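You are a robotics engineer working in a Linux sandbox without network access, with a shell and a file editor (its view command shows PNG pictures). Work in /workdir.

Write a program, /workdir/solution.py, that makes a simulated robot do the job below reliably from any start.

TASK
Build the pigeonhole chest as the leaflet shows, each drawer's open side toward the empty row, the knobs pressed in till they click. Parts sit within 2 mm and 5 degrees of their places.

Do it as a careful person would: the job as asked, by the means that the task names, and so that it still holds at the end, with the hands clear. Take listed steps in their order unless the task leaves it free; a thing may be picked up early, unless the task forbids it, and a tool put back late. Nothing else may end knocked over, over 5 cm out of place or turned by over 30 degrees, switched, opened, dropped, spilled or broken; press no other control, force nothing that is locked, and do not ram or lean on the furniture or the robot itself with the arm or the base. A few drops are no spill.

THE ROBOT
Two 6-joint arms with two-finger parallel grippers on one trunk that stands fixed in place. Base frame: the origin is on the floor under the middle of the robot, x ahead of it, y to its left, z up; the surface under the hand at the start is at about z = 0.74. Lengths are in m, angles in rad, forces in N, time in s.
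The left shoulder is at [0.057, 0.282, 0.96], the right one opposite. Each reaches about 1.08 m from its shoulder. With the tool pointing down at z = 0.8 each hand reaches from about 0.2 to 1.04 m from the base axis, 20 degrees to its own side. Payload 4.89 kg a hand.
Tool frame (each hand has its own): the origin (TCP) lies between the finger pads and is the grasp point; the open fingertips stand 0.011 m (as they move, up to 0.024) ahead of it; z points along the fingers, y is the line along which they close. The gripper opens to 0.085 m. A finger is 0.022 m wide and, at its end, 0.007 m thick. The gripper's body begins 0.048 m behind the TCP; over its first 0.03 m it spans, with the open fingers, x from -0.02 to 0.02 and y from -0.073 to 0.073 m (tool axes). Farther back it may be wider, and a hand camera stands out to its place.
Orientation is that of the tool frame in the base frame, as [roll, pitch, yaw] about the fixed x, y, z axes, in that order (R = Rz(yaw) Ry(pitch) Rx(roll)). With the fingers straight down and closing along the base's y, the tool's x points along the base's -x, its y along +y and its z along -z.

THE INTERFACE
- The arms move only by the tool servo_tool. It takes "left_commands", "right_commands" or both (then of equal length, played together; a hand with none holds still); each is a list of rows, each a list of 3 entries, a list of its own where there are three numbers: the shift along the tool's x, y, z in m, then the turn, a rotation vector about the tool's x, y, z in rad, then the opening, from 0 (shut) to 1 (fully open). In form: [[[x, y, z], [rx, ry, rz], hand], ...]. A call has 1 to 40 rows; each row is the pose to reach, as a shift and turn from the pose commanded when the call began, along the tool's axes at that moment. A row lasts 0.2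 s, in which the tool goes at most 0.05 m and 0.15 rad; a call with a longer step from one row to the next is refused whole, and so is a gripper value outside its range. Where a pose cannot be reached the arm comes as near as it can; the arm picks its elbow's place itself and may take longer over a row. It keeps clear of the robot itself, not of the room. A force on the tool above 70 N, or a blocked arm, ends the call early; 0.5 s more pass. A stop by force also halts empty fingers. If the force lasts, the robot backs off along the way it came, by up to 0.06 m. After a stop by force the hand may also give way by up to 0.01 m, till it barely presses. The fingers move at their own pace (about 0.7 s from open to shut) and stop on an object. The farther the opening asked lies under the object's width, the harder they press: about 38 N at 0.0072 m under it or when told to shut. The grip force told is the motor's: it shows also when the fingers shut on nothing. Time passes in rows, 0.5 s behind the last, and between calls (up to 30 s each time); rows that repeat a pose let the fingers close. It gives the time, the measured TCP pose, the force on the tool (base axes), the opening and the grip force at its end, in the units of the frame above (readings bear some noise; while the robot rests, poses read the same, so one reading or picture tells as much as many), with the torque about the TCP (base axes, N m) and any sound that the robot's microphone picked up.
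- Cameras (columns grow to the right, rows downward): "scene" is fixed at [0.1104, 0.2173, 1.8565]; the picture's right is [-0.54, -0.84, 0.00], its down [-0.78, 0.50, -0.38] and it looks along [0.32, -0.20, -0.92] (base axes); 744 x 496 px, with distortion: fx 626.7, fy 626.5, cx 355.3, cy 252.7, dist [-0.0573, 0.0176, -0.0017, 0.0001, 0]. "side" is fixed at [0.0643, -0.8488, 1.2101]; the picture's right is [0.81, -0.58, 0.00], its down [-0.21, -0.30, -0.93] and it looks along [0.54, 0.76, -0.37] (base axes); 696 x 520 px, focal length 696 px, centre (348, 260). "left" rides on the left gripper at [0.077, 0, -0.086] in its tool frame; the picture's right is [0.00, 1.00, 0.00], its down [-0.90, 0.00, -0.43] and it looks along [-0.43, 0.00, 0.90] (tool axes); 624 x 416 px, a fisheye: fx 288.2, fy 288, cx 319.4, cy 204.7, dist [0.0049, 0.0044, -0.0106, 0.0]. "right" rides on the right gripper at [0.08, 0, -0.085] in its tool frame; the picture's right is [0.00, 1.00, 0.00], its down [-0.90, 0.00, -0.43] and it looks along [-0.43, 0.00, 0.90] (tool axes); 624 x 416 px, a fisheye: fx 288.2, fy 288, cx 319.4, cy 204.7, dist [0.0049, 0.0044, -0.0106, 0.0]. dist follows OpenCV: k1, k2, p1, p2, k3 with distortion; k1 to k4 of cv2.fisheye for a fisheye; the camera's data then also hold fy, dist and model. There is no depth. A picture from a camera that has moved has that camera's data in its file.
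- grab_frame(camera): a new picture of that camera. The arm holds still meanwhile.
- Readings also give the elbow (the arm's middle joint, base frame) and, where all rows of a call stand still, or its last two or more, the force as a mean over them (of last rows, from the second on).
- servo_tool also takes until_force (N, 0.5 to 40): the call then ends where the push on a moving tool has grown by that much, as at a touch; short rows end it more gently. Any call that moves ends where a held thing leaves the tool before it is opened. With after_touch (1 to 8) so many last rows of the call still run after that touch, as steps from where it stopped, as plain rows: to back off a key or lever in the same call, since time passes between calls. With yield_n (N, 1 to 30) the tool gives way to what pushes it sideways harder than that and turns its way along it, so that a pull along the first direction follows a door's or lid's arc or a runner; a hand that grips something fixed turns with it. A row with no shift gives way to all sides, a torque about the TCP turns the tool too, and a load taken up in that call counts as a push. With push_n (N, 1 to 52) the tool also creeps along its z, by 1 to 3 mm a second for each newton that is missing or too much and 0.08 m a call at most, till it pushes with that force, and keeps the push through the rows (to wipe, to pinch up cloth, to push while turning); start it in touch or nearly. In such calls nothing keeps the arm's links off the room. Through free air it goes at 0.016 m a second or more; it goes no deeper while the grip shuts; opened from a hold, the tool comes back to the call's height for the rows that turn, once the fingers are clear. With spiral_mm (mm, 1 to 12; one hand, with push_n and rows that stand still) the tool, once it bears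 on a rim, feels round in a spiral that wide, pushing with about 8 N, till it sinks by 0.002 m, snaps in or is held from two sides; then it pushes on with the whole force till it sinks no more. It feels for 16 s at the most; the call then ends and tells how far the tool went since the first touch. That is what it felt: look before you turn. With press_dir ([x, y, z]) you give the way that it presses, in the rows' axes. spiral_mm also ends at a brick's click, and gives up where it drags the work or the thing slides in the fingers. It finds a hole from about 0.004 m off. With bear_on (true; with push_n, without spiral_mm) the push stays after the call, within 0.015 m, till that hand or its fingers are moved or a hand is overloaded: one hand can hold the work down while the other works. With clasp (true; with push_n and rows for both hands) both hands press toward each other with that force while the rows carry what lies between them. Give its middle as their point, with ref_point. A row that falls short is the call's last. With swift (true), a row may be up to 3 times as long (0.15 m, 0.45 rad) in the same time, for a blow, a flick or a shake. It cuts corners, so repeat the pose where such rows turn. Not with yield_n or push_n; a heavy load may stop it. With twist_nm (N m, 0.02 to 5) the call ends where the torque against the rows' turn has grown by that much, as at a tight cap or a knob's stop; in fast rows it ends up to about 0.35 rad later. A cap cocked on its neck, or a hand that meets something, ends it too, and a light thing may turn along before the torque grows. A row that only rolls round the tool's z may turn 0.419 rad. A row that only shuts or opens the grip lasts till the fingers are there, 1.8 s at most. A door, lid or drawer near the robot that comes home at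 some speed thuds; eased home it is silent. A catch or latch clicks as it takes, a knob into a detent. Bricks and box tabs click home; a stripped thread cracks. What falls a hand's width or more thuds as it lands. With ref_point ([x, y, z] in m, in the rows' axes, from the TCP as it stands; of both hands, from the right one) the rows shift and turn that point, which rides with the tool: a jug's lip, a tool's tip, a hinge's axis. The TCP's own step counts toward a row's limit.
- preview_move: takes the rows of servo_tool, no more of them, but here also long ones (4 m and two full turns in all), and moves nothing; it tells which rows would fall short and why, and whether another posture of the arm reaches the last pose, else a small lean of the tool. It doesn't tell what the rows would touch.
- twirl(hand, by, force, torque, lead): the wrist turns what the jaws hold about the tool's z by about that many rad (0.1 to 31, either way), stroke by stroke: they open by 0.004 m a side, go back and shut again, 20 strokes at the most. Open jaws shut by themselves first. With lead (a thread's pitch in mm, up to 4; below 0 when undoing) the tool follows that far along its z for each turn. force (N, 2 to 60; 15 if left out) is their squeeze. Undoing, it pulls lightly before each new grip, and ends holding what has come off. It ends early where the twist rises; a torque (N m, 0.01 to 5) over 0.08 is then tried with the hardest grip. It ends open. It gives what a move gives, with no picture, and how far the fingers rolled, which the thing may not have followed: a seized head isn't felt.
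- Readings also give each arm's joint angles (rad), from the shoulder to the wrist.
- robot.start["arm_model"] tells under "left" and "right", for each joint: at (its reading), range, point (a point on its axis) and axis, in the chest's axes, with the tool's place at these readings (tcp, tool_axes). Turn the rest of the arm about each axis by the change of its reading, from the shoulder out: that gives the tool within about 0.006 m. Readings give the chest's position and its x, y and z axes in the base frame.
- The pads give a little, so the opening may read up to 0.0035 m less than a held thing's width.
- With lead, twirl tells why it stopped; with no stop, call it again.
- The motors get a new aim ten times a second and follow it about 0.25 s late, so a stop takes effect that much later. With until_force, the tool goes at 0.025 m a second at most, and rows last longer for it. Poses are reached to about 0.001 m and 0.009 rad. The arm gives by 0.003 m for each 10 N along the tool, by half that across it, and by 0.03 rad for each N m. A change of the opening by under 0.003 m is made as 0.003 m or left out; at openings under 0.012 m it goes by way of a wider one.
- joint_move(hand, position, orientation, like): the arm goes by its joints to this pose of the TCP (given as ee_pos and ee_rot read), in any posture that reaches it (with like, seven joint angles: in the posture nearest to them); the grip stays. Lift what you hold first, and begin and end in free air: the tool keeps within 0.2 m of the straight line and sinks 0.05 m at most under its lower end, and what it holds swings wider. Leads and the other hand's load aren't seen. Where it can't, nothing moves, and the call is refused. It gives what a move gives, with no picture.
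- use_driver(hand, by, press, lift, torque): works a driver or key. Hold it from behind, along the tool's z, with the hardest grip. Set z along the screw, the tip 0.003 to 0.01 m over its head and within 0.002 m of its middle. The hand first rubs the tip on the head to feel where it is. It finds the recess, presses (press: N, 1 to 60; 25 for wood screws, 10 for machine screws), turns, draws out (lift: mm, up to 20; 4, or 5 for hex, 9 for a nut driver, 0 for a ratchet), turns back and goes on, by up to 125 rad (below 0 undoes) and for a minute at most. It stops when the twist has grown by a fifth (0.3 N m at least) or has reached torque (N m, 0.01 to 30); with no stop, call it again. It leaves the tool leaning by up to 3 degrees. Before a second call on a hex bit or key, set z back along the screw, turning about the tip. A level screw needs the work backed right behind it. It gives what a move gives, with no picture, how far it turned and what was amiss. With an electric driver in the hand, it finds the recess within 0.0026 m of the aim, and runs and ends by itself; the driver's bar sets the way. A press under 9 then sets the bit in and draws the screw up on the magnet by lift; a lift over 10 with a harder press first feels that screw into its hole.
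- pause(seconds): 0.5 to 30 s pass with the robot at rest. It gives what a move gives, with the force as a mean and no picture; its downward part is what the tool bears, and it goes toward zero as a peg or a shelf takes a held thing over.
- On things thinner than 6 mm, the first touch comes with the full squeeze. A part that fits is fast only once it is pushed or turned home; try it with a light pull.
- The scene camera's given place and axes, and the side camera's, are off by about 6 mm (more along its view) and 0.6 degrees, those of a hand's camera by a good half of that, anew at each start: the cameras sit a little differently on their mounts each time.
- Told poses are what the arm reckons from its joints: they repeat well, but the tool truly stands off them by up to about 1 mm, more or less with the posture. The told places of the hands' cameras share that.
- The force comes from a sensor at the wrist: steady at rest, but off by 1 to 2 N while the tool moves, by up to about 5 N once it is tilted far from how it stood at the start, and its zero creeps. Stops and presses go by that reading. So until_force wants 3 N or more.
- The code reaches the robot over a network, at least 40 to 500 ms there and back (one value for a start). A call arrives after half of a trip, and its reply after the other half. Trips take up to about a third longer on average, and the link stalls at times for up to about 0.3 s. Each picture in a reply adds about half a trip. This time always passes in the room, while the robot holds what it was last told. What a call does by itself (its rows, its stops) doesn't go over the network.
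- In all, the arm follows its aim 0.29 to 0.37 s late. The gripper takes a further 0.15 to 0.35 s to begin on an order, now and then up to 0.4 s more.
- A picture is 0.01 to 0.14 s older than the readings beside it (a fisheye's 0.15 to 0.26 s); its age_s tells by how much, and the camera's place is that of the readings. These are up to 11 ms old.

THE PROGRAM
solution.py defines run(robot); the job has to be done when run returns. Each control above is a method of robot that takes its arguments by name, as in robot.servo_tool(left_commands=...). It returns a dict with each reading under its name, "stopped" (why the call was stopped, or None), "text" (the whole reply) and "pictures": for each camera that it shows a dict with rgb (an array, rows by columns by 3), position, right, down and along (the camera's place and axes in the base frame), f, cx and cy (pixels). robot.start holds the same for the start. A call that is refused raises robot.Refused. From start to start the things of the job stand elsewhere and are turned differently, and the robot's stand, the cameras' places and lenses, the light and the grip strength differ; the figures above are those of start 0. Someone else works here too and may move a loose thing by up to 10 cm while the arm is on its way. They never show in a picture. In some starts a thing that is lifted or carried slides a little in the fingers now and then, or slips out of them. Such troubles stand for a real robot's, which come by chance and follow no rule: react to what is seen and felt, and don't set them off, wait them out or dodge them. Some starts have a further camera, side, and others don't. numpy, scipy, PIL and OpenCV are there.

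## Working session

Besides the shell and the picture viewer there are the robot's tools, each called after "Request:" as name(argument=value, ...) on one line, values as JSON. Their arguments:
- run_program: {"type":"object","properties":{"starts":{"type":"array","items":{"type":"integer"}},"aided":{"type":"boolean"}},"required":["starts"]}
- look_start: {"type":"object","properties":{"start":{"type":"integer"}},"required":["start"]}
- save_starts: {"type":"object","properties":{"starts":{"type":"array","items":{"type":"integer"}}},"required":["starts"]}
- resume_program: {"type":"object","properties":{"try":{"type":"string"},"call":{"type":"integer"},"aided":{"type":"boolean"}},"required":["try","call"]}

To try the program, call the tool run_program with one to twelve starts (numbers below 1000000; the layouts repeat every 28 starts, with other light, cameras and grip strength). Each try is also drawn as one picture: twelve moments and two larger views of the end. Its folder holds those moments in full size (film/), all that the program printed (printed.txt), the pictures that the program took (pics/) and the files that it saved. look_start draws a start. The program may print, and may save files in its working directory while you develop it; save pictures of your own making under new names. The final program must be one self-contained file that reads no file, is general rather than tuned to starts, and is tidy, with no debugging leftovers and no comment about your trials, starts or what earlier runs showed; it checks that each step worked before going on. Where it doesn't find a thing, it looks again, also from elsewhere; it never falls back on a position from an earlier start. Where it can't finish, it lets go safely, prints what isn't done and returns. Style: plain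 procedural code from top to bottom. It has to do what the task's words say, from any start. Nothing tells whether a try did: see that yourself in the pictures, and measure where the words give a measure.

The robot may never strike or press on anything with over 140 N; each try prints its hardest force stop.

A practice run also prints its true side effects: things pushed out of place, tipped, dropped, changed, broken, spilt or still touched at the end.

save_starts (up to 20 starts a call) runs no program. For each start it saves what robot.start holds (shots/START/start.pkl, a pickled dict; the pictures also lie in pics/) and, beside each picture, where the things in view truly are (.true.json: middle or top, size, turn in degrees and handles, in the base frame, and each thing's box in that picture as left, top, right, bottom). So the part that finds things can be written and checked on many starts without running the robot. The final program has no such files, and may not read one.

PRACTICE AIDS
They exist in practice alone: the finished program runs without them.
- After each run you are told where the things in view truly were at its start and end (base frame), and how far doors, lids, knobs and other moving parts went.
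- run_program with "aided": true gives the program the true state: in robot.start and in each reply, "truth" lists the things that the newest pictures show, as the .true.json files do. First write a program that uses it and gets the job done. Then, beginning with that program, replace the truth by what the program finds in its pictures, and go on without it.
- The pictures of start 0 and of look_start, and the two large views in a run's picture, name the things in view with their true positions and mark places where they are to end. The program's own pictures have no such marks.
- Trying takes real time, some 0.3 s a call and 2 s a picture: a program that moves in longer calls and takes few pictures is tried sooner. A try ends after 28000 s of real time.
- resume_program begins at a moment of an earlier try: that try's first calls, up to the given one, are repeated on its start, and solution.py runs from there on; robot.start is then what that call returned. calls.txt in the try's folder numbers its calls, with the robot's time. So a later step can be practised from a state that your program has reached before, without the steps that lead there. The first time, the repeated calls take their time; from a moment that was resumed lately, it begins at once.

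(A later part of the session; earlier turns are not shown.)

```bash
cd /workdir && ls && wc -l src/*.py && cat src/a_head.py src/b_move.py src/c_shapes.py
```

```text
__pycache__
ba.py
ba2.py
ba3.py
cal
cal.pkl
col.py
crop.py
dbg.py
dev.py
exp1.py
exp2.py
exp3.py
ld.py
lib.py
mk.sh
pics
runs
shots
solution.py
src
st1.py
start0
t1.py
t10.py
t2.py
t3.py
t4.py
t5.py
t6.py
t7.py
t8.py
t9.py
v
   75 src/a_head.py
  127 src/b_move.py
  131 src/c_shapes.py
  314 src/d_see.py
  204 src/e_scene.py
  202 src/f_work.py
 1053 total
"""Builds the pigeonhole chest: shelves, uprights, edge strips, drawers, knobs."""
from functools import lru_cache

import cv2
import numpy as np
from scipy.ndimage import gaussian_filter1d
from scipy.optimize import least_squares
from scipy.spatial.transform import Rotation

TABLE = 0.74
UP = np.array([0.0, 0.0, 1.0])
HANDS = ("left", "right")
SHOULDER = {"left": np.array([0.06, 0.42, 0.96]), "right": np.array([0.06, -0.42, 0.96])}
FULL_OPENING = 0.085

state = {}


class GiveUp(Exception):
    """The job cannot go on."""


# ---------------------------------------------------------------- poses (4 x 4 matrices)

def turn(vector):
    return Rotation.from_rotvec(vector).as_matrix()


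def pose(place=(0, 0, 0), vector=(0, 0, 0)):
    T = np.eye(4)
    T[:3, :3], T[:3, 3] = turn(vector), place
    return T


def flat(x, y, z, yaw=0.0):
    return pose((x, y, z), (0, 0, yaw))


def inv(T):
    return np.linalg.inv(T)


def carry(T, points):
    return np.asarray(points, float) @ T[:3, :3].T + T[:3, 3]


def twist(T):
    """The six numbers that pose() makes T of."""
    return np.r_[T[:3, 3], Rotation.from_matrix(T[:3, :3]).as_rotvec()]


def yaw_of(T):
    return np.arctan2(T[1, 0], T[0, 0])


def wrap(angle):
    return (angle + np.pi) % (2 * np.pi) - np.pi


def gap(A, B):
    """The level distance between two poses."""
    return np.linalg.norm(A[:2, 3] - B[:2, 3])


def raised(T, dz):
    return pose((0, 0, dz)) @ T


def tool(place, yaw, lean=0.0):
    """A hand pointing down, its camera looking toward yaw; a lean above 0 swings the fingers that way."""
    return pose(place, (0, 0, yaw)) @ pose(vector=(0, np.pi - lean, 0))


def tool_yaw(T):
    return np.arctan2(-T[0, 1], T[1, 1])


# ---------------------------------------------------------------- moving

def take_readings(reply):
    state["read"] = reply
    return reply


def reading(hand, name):
    return np.array(state["read"][hand + "_" + name], float)


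def measured(hand):
    T = pose(reading(hand, "ee_pos"))
    T[:3, :3] = Rotation.from_euler("xyz", reading(hand, "ee_rot")).as_matrix()
    return T


def heading(hand, place):
    """The direction of the arm's plane when the wrist stands over a place."""
    dx, dy = place[:2] - SHOULDER[hand][:2]
    side = np.arcsin(min(0.133 / np.hypot(dx, dy), 1.0))
    return np.arctan2(dy, dx) + (side if hand == "left" else -side)


def wrist_of(T):
    return T[:3, 3] - 0.242 * T[:3, 2]


def wrist_turn(hand, T):
    """About how far the last joint stands from the middle of its range."""
    return wrap(tool_yaw(T) - heading(hand, wrist_of(T)))


def first_wrist_joint(hand, T):
    a = heading(hand, wrist_of(T))
    across = np.array([-np.sin(a), np.cos(a), 0.0])
    axis = np.cross(T[:3, 2], across)
    return wrist_of(T) - 0.1 * axis / np.linalg.norm(axis) + across * (0.133 if hand == "left" else -0.133)


def slack(hand, T):
    """How much reach the arm has left at a pose, in m."""
    return 0.817 - np.linalg.norm(first_wrist_joint(hand, T) - SHOULDER[hand])


def reachable(hand, T):
    return slack(hand, T) > 0.012 and abs(wrist_turn(hand, T)) < 2.85


def within_reach(hand, T):
    """The pose, drawn toward the shoulder as far as it has to be."""
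    inward = np.r_[SHOULDER[hand][:2] - T[:2, 3], 0.0]
    for _ in range(60):
        if slack(hand, T) > 0.02:
            break
        T = pose(0.01 * inward / np.linalg.norm(inward)) @ T
    return T


def leaned_to_reach(hand, T):
    """The pose, leaned outward about the grasp point as far as it has to be."""
    a = heading(hand, T[:3, 3])
    for _ in range(30):
        if slack(hand, T) > 0.011:
            break
        T = T.copy()
        T[:3, :3] = turn(0.02 * np.array([np.sin(a), -np.cos(a), 0.0])) @ T[:3, :3]
    return T


def line(hand, A, B, step=0.04):
    """Poses from A to B, turning the way round that the last joint allows."""
    yaws = [heading(hand, wrist_of(T)) + wrist_turn(hand, T) for T in (A, B)]
    if gap(A, B) < 0.02 and abs(wrap(yaws[1] - yaws[0])) < 0.3:
        yaws[1] = yaws[0] + wrap(yaws[1] - yaws[0])
    rest = [turn((0, 0, -yaw)) @ T[:3, :3] for yaw, T in zip(yaws, (A, B))]
    swing = Rotation.from_matrix(rest[0].T @ rest[1]).as_rotvec()
    angle = np.hypot(yaws[1] - yaws[0], np.linalg.norm(swing))
    count = int(max(np.linalg.norm(B[:3, 3] - A[:3, 3]) / step, angle / min(0.11, 10 * step))) + 1
    poses = []
    for t in np.arange(1, count + 1) / count:
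        T = pose(A[:3, 3] + t * (B[:3, 3] - A[:3, 3]), (0, 0, yaws[0] + t * (yaws[1] - yaws[0])))
        T[:3, :3] = T[:3, :3] @ rest[0] @ turn(t * swing)
        poses.append(T)
    return poses


def play(hand, poses, **options):
    """Sends poses as rows. Returns why the arm stopped early, or None."""
    for first in range(0, len(poses), 40):
        back = inv(state["aim"][hand])
        part = poses[first:first + 40]
        rows = [twist(back @ T) for T in part]
        rows = [[row[:3].tolist(), row[3:].tolist(), state["grip"][hand] / FULL_OPENING] for row in rows]
        reply = take_readings(state["robot"].servo_tool(**{hand + "_commands": rows}, **options))
        now = measured(hand)
        off = np.abs(twist(inv(now) @ part[-1]))
        free = np.linalg.norm(reading(hand, "wrist_force")) < 2.0
        drifted = free and (off[:3].max() > 0.0015 or off[3:].max() > 0.012)
        state["aim"][hand] = now if reply["stopped"] or drifted or "push_n" in options else part[-1]
        if reply["stopped"]:
            return reply["stopped"]
    return None


def move(hand, *goals, step=0.04, rest=0, **options):
    """Straight lines through the goals, then so many rows at rest."""
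    poses, last = [], state["aim"][hand]
    for goal in goals:
        goal = leaned_to_reach(hand, goal)
        poses += line(hand, last, goal, step)
        last = goal
    return play(hand, poses + [last] * rest, **options)


def set_grip(hand, width):
    """Asks for an opening, waits for the fingers and returns the opening they have."""
    state["grip"][hand] = float(np.clip(width, 0.0, FULL_OPENING))
    play(hand, [state["aim"][hand]] * 3)
    return float(reading(hand, "grip_width"))


def fingertip(width):
    """How far the fingertips stand ahead of the grasp point at an opening."""
    return np.sqrt(0.0572 ** 2 - (width / 2 - 0.0062) ** 2) - 0.0328


# ---------------------------------------------------------------- shapes (given in mm, kept in m)

def box(x, y, z):
    """Low and high corner; a single number is a half width."""
    return np.array([a if isinstance(a, tuple) else (-a, a) for a in (x, y, z)], float).T / 1000


def edge(a, b, spacing=3.0):
    """Points along an edge, each with the edge's direction."""
    a, b = np.array(a, float), np.array(b, float)
    length = np.linalg.norm(b - a)
    count = max(int(length / spacing), 1)
    t = (np.arange(count)[:, None] + 1) / (count + 1)
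    return np.hstack([(a + t * (b - a)) / 1000, np.tile((b - a) / length, (count, 1))])


def frame(x, y, z, spacing=3.0):
    corners = [(-x, -y, z), (x, -y, z), (x, y, z), (-x, y, z)]
    return [edge(corners[k - 1], corners[k], spacing) for k in range(4)]


def posts(x, y, low, high, spacing=5.0):
    return [edge((i * x, j * y, low), (i * x, j * y, high), spacing) for i in (-1, 1) for j in (-1, 1)]


def ring(x, y, z, radius, count=12):
    a = np.arange(count) * 2 * np.pi / count
    points = np.c_[x + radius * np.cos(a), y + radius * np.sin(a), z + 0 * a] / 1000
    return np.c_[points, np.sin(a), -np.cos(a), 0 * a]


def depth_in(boxes, points):
    """How deep points lie in the nearest box; below 0 outside."""
    q = np.abs(points[:, None] - boxes.mean(1)) - (boxes[:, 1] - boxes[:, 0]) / 2
    return -(np.linalg.norm(np.maximum(q, 0), axis=2) + np.minimum(q.max(2), 0)).min(1)


def case_shape():
    boxes = [box(108, 99, (0, 6)), box(108, (86, 99), (0, 76)), box((95, 108), 99, (0, 76))]
    boxes += [box(x, (81, 86), (0, 76)) for x in (27.5, (34.5, 108), (-108, -34.5))]
    boxes += [box((90, 95), y, (0, 76)) for y in (24.5, (31.5, 99), (-99, -31.5))]
    boxes += [box((x - 3, x + 3), (87, 93), (76, 85)) for x in (-75, 75)]
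    edges = frame(108, 99, 76, 4.0) + posts(108, 99, 0, 76)
    for s in (-1, 1):
        edges += [edge((a, s * 81, 76), (b, s * 81, 76), 4.0) for a, b in ((-90, -34.5), (-27.5, 27.5), (34.5, 90))]
        edges += [edge((s * 90, a, 76), (s * 90, b, 76), 4.0) for a, b in ((-81, -31.5), (-24.5, 24.5), (31.5, 81))]
    for side in (-3.5, 3.5):
        edges += posts(31 + side, 81, 30, 76, 8.0) + posts(90, 28 + side, 30, 76, 8.0)
    return boxes + [-b[::-1] * (1, 1, -1) for b in boxes], edges


def board_shape(half, slot, slot_z):
    solid_z = (0, 35) if slot_z[0] else (35, 70)
    spans = ((-half, -slot - 3.5), (3.5 - slot, slot - 3.5), (slot + 3.5, half))
    boxes = [box(half, 3, solid_z)] + [box(x, 3, (0, 70)) for x in spans]
    edges = []
    for a, b in spans if slot_z[0] else [(-half, half)]:
        edges += [e + ((a + b) / 2000, 0, 0, 0, 0, 0) for e in frame((b - a) / 2, 3, 70, 2.0)]
    return boxes, edges + posts(half, 3, 0, 70) + posts(slot - 3.5, 3, *slot_z) + posts(slot + 3.5, 3, *slot_z)


def strip_shape():
    edges = frame(108, 9, 10) + frame(108, 9, 0, 6.0) + [ring(x, 0, 10, 3.6) for x in (-75, 75)]
    return [box(108, 9, (0, 10))], edges


def drawer_shape():
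    edges = frame(27.5, 24.5, 70) + frame(27.5, 24.5, 62) + posts(27.5, 24.5, 2, 70) + [ring(0, 0, 70, 4.2)]
    return [box(27.5, 24.5, (0, 70))], edges


def block_shape():
    holes = [ring(x, y, 14, 4.5) for x in (-48, 0, 48) for y in (-24, 24)]
    return [box(75, 45, (0, 14))], frame(75, 45, 14) + holes


def rack_shape():
    return [box(55, 85, (0, 25))], [edge((-55, y, 25), (55, y, 25)) for y in (-85, 85)]


def easel_shape():
    """The leaflet on its stand: the origin is the middle of its foot, and it leans back along x."""
    boxes = [box((k * 15.7, 192), 213, (0, k * 25.2 + 25.2)) for k in range(10)]
    sides = [edge((-1, y, 2), (156, y, 254), 10) for y in (-210, 210)]
    return boxes, [edge((-1, 210, 2), (-1, -210, 2), 6)] + sides


KNOB_PROFILE = np.array([(-7, 0), (-7, 7), (-4, 10), (4, 10), (9, 5), (15, 7), (15, 4), (22, 4), (22, 0)]) / 1000


def knob_shape():
    """The origin is the middle of the head; x points to the peg. The edges are its outline from above."""
    corners = [(1000 * u, -1000 * r, 0) for u, r in KNOB_PROFILE[1:-1]]
    corners += [(u, -r, 0) for u, r, _ in corners[::-1]]
    boxes = [box((-7, 4), 7, 7), box((4, 15), 4, 4), box((15, 22), 2.8, 2.8)]
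    return boxes, [edge(corners[k - 1], corners[k], 1.5) for k in range(len(corners))]


def finish(boxes, edges):
    """A shape. Its mark, by which it is searched for, are the level edges as high as the first one."""
    edges = np.vstack(edges)
    mark = edges[(np.abs(edges[:, 2] - edges[0, 2]) < 1e-6) & (edges[:, 5] == 0)]
    return {"boxes": np.array([np.sort(b, axis=0) for b in boxes]), "edges": edges, "mark": mark}


SHAPES = {
    "case": finish(*case_shape()),
    "shelf": finish(*board_shape(94, 31, (35, 70))),
    "upright": finish(*board_shape(85, 28, (0, 35))),
    "strip": finish(*strip_shape()),
    "drawer": finish(*drawer_shape()),
    "knob": finish(*knob_shape()),
    "block": finish(*block_shape()),
    "rack": finish(*rack_shape()),
    "easel": finish(*easel_shape()),
}


def gripper_boxes(width):
    """The gripper at an opening, in the tool frame."""
    g, tip = 500 * width, 1000 * fingertip(width)
    knuckle = 62 + 11 * width / FULL_OPENING
    side = [box(11, (g, g + 8), (tip - 6, tip)), box(11, (g, g + 13), (tip - 44, tip - 6)),
            box(14, (g, g + 31), (tip - 56, tip - 44)), box(20, (g / 2 + 4, g + 20), (tip - 66, tip - 46)),
            box(15, (g / 2 + 4, (g + 31 + knuckle) / 2), (tip - 72, tip - 56)),
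            box(20, (g / 4 + 4, knuckle), (-100, tip - 72))]
    body = [box(20, 38, (-100, -63)), box(38, 38, (-160, -90)),
            box((60, 97), 22, (-118, -80)), box((-58, -30), 22, (-110, -78))]
    return np.array(side + [np.sort(b * (1, -1, 1), axis=0) for b in side] + body)
```

```bash
cd /workdir && cat src/d_see.py
```

```text
# ---------------------------------------------------------------- pictures

REDNESS = np.float32([1, -1.6, 0.6])    # of the logarithms of red, green and blue; wood has more than the table


def camera_pose(picture):
    T = pose(picture["position"])
    T[:3, :3] = Rotation.from_matrix(np.array([picture[a] for a in ("right", "down", "along")]).T).as_matrix()
    return T


def make_view(hand, picture, opening):
    rgb = np.asarray(picture["rgb"], np.float32)
    logs = np.log(cv2.GaussianBlur(rgb, (0, 0), 0.8) + 4)
    told = camera_pose(picture)
    view = dict(picture, hand=hand, opening=opening, told=told, tool=told @ inv(state["mount"][hand]),
                light=(rgb / 255) ** 1.6, logs=logs, red=logs @ REDNESS)
    red, seen, _ = from_above(view, view["red"], TABLE, told[:3, 3], 0.3, 0.005)
    return dict(view, table_red=np.percentile(red[seen > 0], 15) if seen.any() else 0.0)


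def eye(view):
    return view["told"] @ state["mount_error"][view["hand"]]


def pixels(view, points):
    """Where points, given in the camera's frame, show in the fisheye picture."""
    r = np.hypot(points[..., 0], points[..., 1]) + 1e-12
    t = np.arctan2(r, points[..., 2])
    scale = t * np.polyval(np.r_[view["dist"][::-1], 1.0], np.minimum(t, 1.2) ** 2) / r
    return np.stack([view["cx"] + view["f"] * points[..., 0] * scale,
                     view["cy"] + view["fy"] * points[..., 1] * scale], -1)


def in_picture(view, uv, margin=4):
    rows, columns = view["red"].shape
    round_part = np.hypot(uv[..., 0] - view["cx"], uv[..., 1] - view["cy"]) < 1.03 * view["f"] - margin
    return round_part & (uv > margin).all(-1) & (uv < (columns - margin, rows - margin)).all(-1)


def sample(image, uv):
    uv = uv.astype(np.float32)
    return cv2.remap(image, uv[..., 0], uv[..., 1], cv2.INTER_LINEAR, borderMode=cv2.BORDER_REPLICATE)


def hidden(source, points, boxes, grow):
    """Which points a box hides from the source."""
    ray = (points - source)[:, None]
    ray = np.where(np.abs(ray) < 1e-9, 1e-9, ray)
    a, b = (boxes[:, 0] - grow - source) / ray, (boxes[:, 1] + grow - source) / ray
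    enter, leave = np.minimum(a, b).max(2), np.maximum(a, b).min(2)
    return ((enter < leave) & (enter < 1) & (enter > 0)).any(1)


def unhidden(view, points, things):
    """Which points (base frame) none of the things hides from the camera."""
    seen = np.ones(len(points), bool)
    for one in things:
        back = inv(one["pose"])
        seen[seen] = ~hidden((back @ eye(view))[:3, 3], carry(back, points[seen]), SHAPES[one["kind"]]["boxes"], -2e-4)
    return seen


def in_sight(view, points, things):
    """Which points (base frame) the picture shows, with the fingers and the things in the way."""
    back = inv(view["tool"])
    fingers = gripper_boxes(view["opening"])[:-2]
    seen = ~hidden((back @ eye(view))[:3, 3], carry(back, points), fingers, np.array([0.0015, 0.0005, 0.0015]))
    return seen & in_picture(view, pixels(view, carry(inv(eye(view)), points))) & unhidden(view, points, things)


# ---------------------------------------------------------------- fitting shapes to the edges in pictures

def knob_edges(source):
    """The rims and the outline of a knob as seen from a point in its own frame."""
    across, side = np.hypot(*source[1:]), np.arctan2(source[2], source[1])
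    edges = []
    for (u, r), (u2, r2) in zip(KNOB_PROFILE[1:-1], KNOB_PROFILE[2:]):
        if r != 0.005 and (u, r) != (0.015, 0.004):
            edges.append(ring(0, 0, 1000 * u, 1000 * r, int(3600 * r))[:, [2, 0, 1, 5, 3, 4]])
        grazing = (r + (r2 - r) * (source[0] - u) / (u2 - u)) / across if u2 > u else 1.0
        for a in side + np.arccos(grazing) * np.array([-1, 1]) if abs(grazing) < 1 else ():
            ends = [1000 * np.array([x, y * np.cos(a), y * np.sin(a)]) for x, y in ((u, r), (u2, r2))]
            edges.append(edge(*ends, 1.2))
    edges = np.vstack(edges)
    back = source - edges[:, :3]
    back /= np.linalg.norm(back, axis=1, keepdims=True)
    path = edges[:, None, :3] + np.arange(-0.025, 0.025, 0.0005)[:, None] * back[:, None]
    radius = np.interp(path[..., 0], *KNOB_PROFILE.T, left=0, right=0)
    return edges[(np.hypot(path[..., 1], path[..., 2]) > radius - 0.00015).all(1)]


def outline(view, parts, others, whole=False):
    """The edge points of some parts that a picture shows (or would show whole), in the frame of the first part."""
    edges = []
    for part in parts:
        own, T = SHAPES[part["kind"]]["edges"], inv(parts[0]["pose"]) @ part["pose"]
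        if part["kind"] == "knob":
            own = knob_edges((inv(part["pose"]) @ eye(view))[:3, 3])
        edges.append(np.hstack([carry(T, own[:, :3]), own[:, 3:] @ T[:3, :3].T]))
    edges = np.vstack(edges)
    points = carry(parts[0]["pose"], edges[:, :3])
    return edges[unhidden(view, points, parts) if whole else in_sight(view, points, parts + others)]


def crossings(view, edges, T, reach):
    """For edge points posed in the camera's frame: pixels, normals, and the contrast along each normal."""
    uv = pixels(view, carry(T, edges[:, :3]))
    along = pixels(view, carry(T, edges[:, :3] + 1e-4 * edges[:, 3:])) - uv
    along /= np.linalg.norm(along, axis=1, keepdims=True) + 1e-12
    normal = along[:, ::-1] * (-1, 1)
    steps = np.arange(-4 * reach - 3, 4 * reach + 4) / 4
    centre = uv[:, None] + steps[:, None] * normal[:, None]
    light = sum(sample(view["light"], centre + k * along[:, None]) for k in (-1, 0, 1)) / 3
    level = gaussian_filter1d(light.sum(2), 20, axis=1, mode="nearest")[:, 3:-3]
    return uv, normal, np.linalg.norm(light[:, 6:] - light[:, :-6], axis=2) / (level + 0.05) ** 0.6


def nearest_edge(contrast, reach):
    """How many pixels off the best edge lies on each normal, and how far to trust it."""
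    steps = np.arange(-4 * reach, 4 * reach + 1) / 4
    peaks = np.pad((contrast[:, 1:-1] >= contrast[:, :-2]) & (contrast[:, 1:-1] > contrast[:, 2:]), ((0, 0), (1, 1)))
    merit = peaks * contrast / (contrast + 0.15) * np.exp(-(steps / reach) ** 2)
    best = merit.argmax(1)
    top = contrast[np.arange(len(best)), best] * (merit.max(1) > 0)
    mass = np.maximum(contrast - 0.7 * top[:, None], 0) * (np.abs(steps - steps[best, None]) < 1.3)
    return mass @ steps / (mass.sum(1) + 1e-9), np.clip((top - 0.025) / 0.08, 0, 1)


def slopes(view, edges, posed, x, normal):
    """How many pixels each edge point moves along its normal for each of the unknowns."""
    shifted = [pixels(view, carry(posed(x + 1e-5 * e, view), edges[:, :3])) for e in np.eye(len(x) + 1)[:, 1:]]
    return np.stack([((uv - shifted[0]) * normal).sum(1) / 1e-5 for uv in shifted[1:]], 1)


def sweep(sights, posed, x, spans):
    """The unknowns, among all within the spans, that lay the most edge points on edges."""
    rates = [slopes(v, e, posed, x, crossings(v, e, posed(x, v), 1)[1]) for v, e in sights]
    pace = 1.3 / (np.sqrt((np.vstack(rates) ** 2).mean(0)) + 1e-9)
    axes = [np.linspace(-s, s, 2 * min(int(np.ceil(s / p)), 14) + 1) for s, p in zip(spans, pace)]
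    trials = np.stack(np.meshgrid(*axes), -1).reshape(-1, len(x))
    votes = np.zeros(len(trials))
    for (view, edges), rate in zip(sights, rates):
        reach = int(min((np.abs(rate) @ spans).max(), 60)) + 2
        contrast = crossings(view, edges, posed(x, view), reach)[2]
        merit = gaussian_filter1d(contrast / (contrast + 0.1), 2, axis=1)
        for row, r in zip(merit, rate):
            votes += row[np.clip(4 * (trials @ r + reach) + 0.5, 0, 8 * reach).astype(int)]
    votes *= 1 - 0.02 * ((trials / (spans + 1e-9)) ** 2).sum(1)
    return x + trials[votes.argmax()]


def polish(sights, posed, x, spread, reaches=(4, 3, 2, 2)):
    """Refines the unknowns. Also returns the share of the edge points that then lie on an edge."""
    for reach in reaches:
        rates, offs, trusts = [], [], []
        for view, edges in sights:
            _, normal, contrast = crossings(view, edges, posed(x, view), reach)
            off, trust = nearest_edge(contrast, reach)
            rates, offs, trusts = rates + [slopes(view, edges, posed, x, normal)], offs + [off], trusts + [trust]
        rate, off, trust = np.vstack(rates), np.concatenate(offs), np.concatenate(trusts)
        step = np.zeros(len(x))
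        for scale in np.geomspace(reach, reach / 5, 6):
            weight = trust / (1 + ((off - rate @ step) / scale) ** 2)
            step = np.linalg.solve(rate.T * weight @ rate + np.diag(spread ** -2.0),
                                   rate.T * weight @ off - x / spread ** 2)
        x = x + step
    on_edge = np.minimum(2 * trust, 1) * (np.abs(off - rate @ step) < 0.8)
    return x, float(np.mean(np.minimum(on_edge, np.minimum(np.roll(on_edge, 1), np.roll(on_edge, 2)))))


def fit(views, parts, others, spans, spread):
    """The first part's pose that suits the pictures, and how well. Spans and spread go by its own axes."""
    T, quality = parts[0]["pose"], 0.0
    spans, spread = np.array(spans, float), np.array(spread, float)
    sights = [(view, outline(view, parts, others)) for view in views]
    sights = [(view, edges) for view, edges in sights if len(edges) > 12]
    if not sights:
        return T, quality

    def posed(x, view):
        return inv(eye(view)) @ T @ pose(x[:3], x[3:])

    x = sweep(sights, posed, np.zeros(6), spans) if spans.any() else np.zeros(6)
    x, quality = polish(sights, posed, x, spread)
    return T @ pose(x[:3], x[3:]), quality


# ---------------------------------------------------------------- searching the table

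def from_above(view, image, height, centre, half, cell):
    """A picture laid out on a level plane: rows go along x, columns along y. Also where it is valid."""
    xs, ys = (c + np.arange(-half, half + cell / 2, cell) for c in centre[:2])
    points = np.stack(np.broadcast_arrays(xs[:, None], ys[None], height), -1)
    uv = pixels(view, carry(inv(eye(view)), points))
    few = points[::4, ::4]
    seen = in_sight(view, few.reshape(-1, 3), []).reshape(few.shape[:2]).astype(np.uint8)
    seen = cv2.resize(cv2.erode(seen, np.ones((3, 3))), points.shape[1::-1], interpolation=cv2.INTER_NEAREST)
    return sample(image, uv), seen.astype(np.float32), points


def edge_field(logs):
    """Edge strength by twice the direction across the edge (two channels), and the rise in redness (two more)."""
    gx, gy = (cv2.Sobel(logs, cv2.CV_32F, k, 1 - k) / 8 for k in (0, 1))
    xx, yy, xy = (gx * gx).sum(2), (gy * gy).sum(2), (gx * gy).sum(2)
    rise = np.dstack([gx @ REDNESS, gy @ REDNESS])
    return np.dstack([np.dstack([xx - yy, 2 * xy]) / (xx + yy + 0.003)[..., None],
                      rise / (np.linalg.norm(rise, axis=2, keepdims=True) + 0.02)])


def stencil(edges, yaw, cell):
    """Level edge points, which have the wood to their left, as a kernel for edge_field."""
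    points = carry(flat(0, 0, 0, yaw), edges[:, :3])[:, :2] / cell
    size = int(np.abs(points).max()) + 4
    a = np.arctan2(edges[:, 4], edges[:, 3]) + yaw + np.pi / 2
    kernel = np.zeros((2 * size + 1, 2 * size + 1, 4), np.float32)
    np.add.at(kernel, tuple(np.round(points + size).astype(int).T),
              np.c_[np.cos(2 * a), np.sin(2 * a), np.cos(a), np.sin(a)])
    return cv2.GaussianBlur(kernel, (0, 0), 0.8) / len(edges)


def sightings(view, kind, base, centre, half, count):
    """The level poses at which a shape's mark shows best in a picture, the best first."""
    edges = SHAPES[kind]["mark"]
    size = np.linalg.norm(edges[:, :2], axis=1).max()
    cell = np.clip(size / 25, 0.0015, 0.003)
    widest = {"knob": np.pi, "easel": 0.4}.get(kind, np.pi / 2)
    yaws = np.arange(-widest, widest, 2 * cell / size)
    logs, seen, points = from_above(view, view["logs"], base + edges[0, 2], centre, half + size, cell)
    field = edge_field(logs) * seen[..., None]
    scores = []
    for yaw in yaws:
        kernel = stencil(edges, yaw, cell)
        scores.append(sum(cv2.filter2D(field[..., k], -1, kernel[..., k], borderType=cv2.BORDER_CONSTANT)
                          for k in range(2 if kind == "case" else 4)))
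    which, score = np.argmax(scores, 0), np.max(scores, 0)
    score[np.abs(points[..., :2] - centre[:2]).max(2) > half] = 0
    rows, columns = np.nonzero((score == cv2.dilate(score, np.ones((9, 9)))) & (score > 0.08))
    order = np.argsort(-score[rows, columns])[:count]
    return [flat(*points[r, c, :2], base, yaws[which[r, c]]) for r, c in zip(rows[order], columns[order])]


def redness(views, points, others):
    """The middle redness of those points that show."""
    values = [sample(view["red"], pixels(view, carry(inv(eye(view)), points))[None])[0][in_sight(view, points, others)]
              - view["table_red"] for view in views]
    return np.median(np.concatenate(values)) if sum(map(len, values)) else 0.0


def thing(kind, T):
    return {"kind": kind, "pose": T}


def overlap(one, others):
    """How far the middle line of a thing reaches into the footprints of the others."""
    ends = SHAPES[one["kind"]]["boxes"][:, :, 0]
    points = carry(one["pose"], np.outer(np.linspace(ends.min(), ends.max(), 9), (1, 0, 0)))
    depths = [-1.0]
    for other in others:
        corners = SHAPES[other["kind"]]["boxes"].reshape(-1, 3)
        footprint = np.array([[np.r_[corners.min(0)[:2], -1], np.r_[corners.max(0)[:2], 1]]])
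        depths.append(depth_in(footprint, carry(inv(other["pose"]), points)).max())
    return max(depths)


def has_colour(views, one, others):
    """Whether a thing is as much redder than the table as its wood should be."""
    if one["kind"] == "knob":
        a = np.arange(0, 6.2, 0.3)
        inside = carry(one["pose"], [(u, y, 0.0) for u in (-0.003, 0, 0.003, 0.007, 0.012) for y in (-0.002, 0.002)])
        around = carry(one["pose"], np.c_[0.006 + 0.022 * np.cos(a), 0.017 * np.sin(a), 0 * a])
        return redness(views, inside, others) - min(redness(views, around, others), 0.06)
    inside = carry(one["pose"], SHAPES[one["kind"]]["mark"][:, :3] * (0.7, 0.5, 1.0))
    return redness(views, inside, others)


def settle(views, one, others, span=0.004, turned=True):
    """Fits a thing that rests on the table or in the rack."""
    kind, T = one["kind"], one["pose"]
    size = np.linalg.norm(SHAPES[kind]["mark"][:, :2], axis=1).max()
    spans = (span, 0.04 if kind == "easel" else span, 0, 0, 0, min(span / size, 0.3))
    spread = (0.01, 0.01, 0.0003, 0.002, 0.002, 0.1)
    starts = [T, T @ flat(0, 0, 0, np.pi / 2)] if kind == "drawer" and turned else [T]
    if kind == "knob":
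        spread = (0.01, 0.01, 0.0005, 0.001, 0.03, 0.2)
        starts = [flat(*T[:2, 3], TABLE + z, yaw_of(T)) @ pose(vector=(0, dip, 0)) for z, dip in KNOB_RESTS]
    T, quality = max((fit(views, [thing(kind, S)], others, spans, spread) for S in starts), key=lambda f: f[1])
    if kind == "knob":
        T, quality = fit(views, [thing(kind, T)], others, np.zeros(6), spread)
    return dict(thing(kind, T), quality=quality)


KNOB_RESTS = ((0.01, 0.0), (0.0107, 0.267))


def search(views, kind, others, centre=None, half=0.24, count=12):
    """The things of a kind that the pictures show, around a place or under the cameras, the surest first."""
    base = TABLE + {"shelf": 0.006, "upright": 0.006, "knob": 0.01}.get(kind, 0.0)
    least, most = {"drawer": (0.11, 1), "strip": (0.13, 1), "knob": (0.03, 0.2)}.get(kind, (-1, 1))
    found = []
    for view in views:
        for T in sightings(view, kind, base, eye(view)[:3, 3] if centre is None else centre, half, count):
            if overlap(thing(kind, T), others) < 0.008:
                one = settle([view], thing(kind, T), others)
                showing = len(outline(view, [one], others)) / len(outline(view, [one], [], whole=True))
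                if least < has_colour([view], one, others) < most:
                    found.append(dict(one, merit=one["quality"] * min(showing / 0.7, 1)))
    kept = []
    for one in sorted(found, key=lambda f: -f["merit"]):
        if one["merit"] > 0.3 and overlap(one, kept) < -0.002:
            kept.append(one)
    return kept
```

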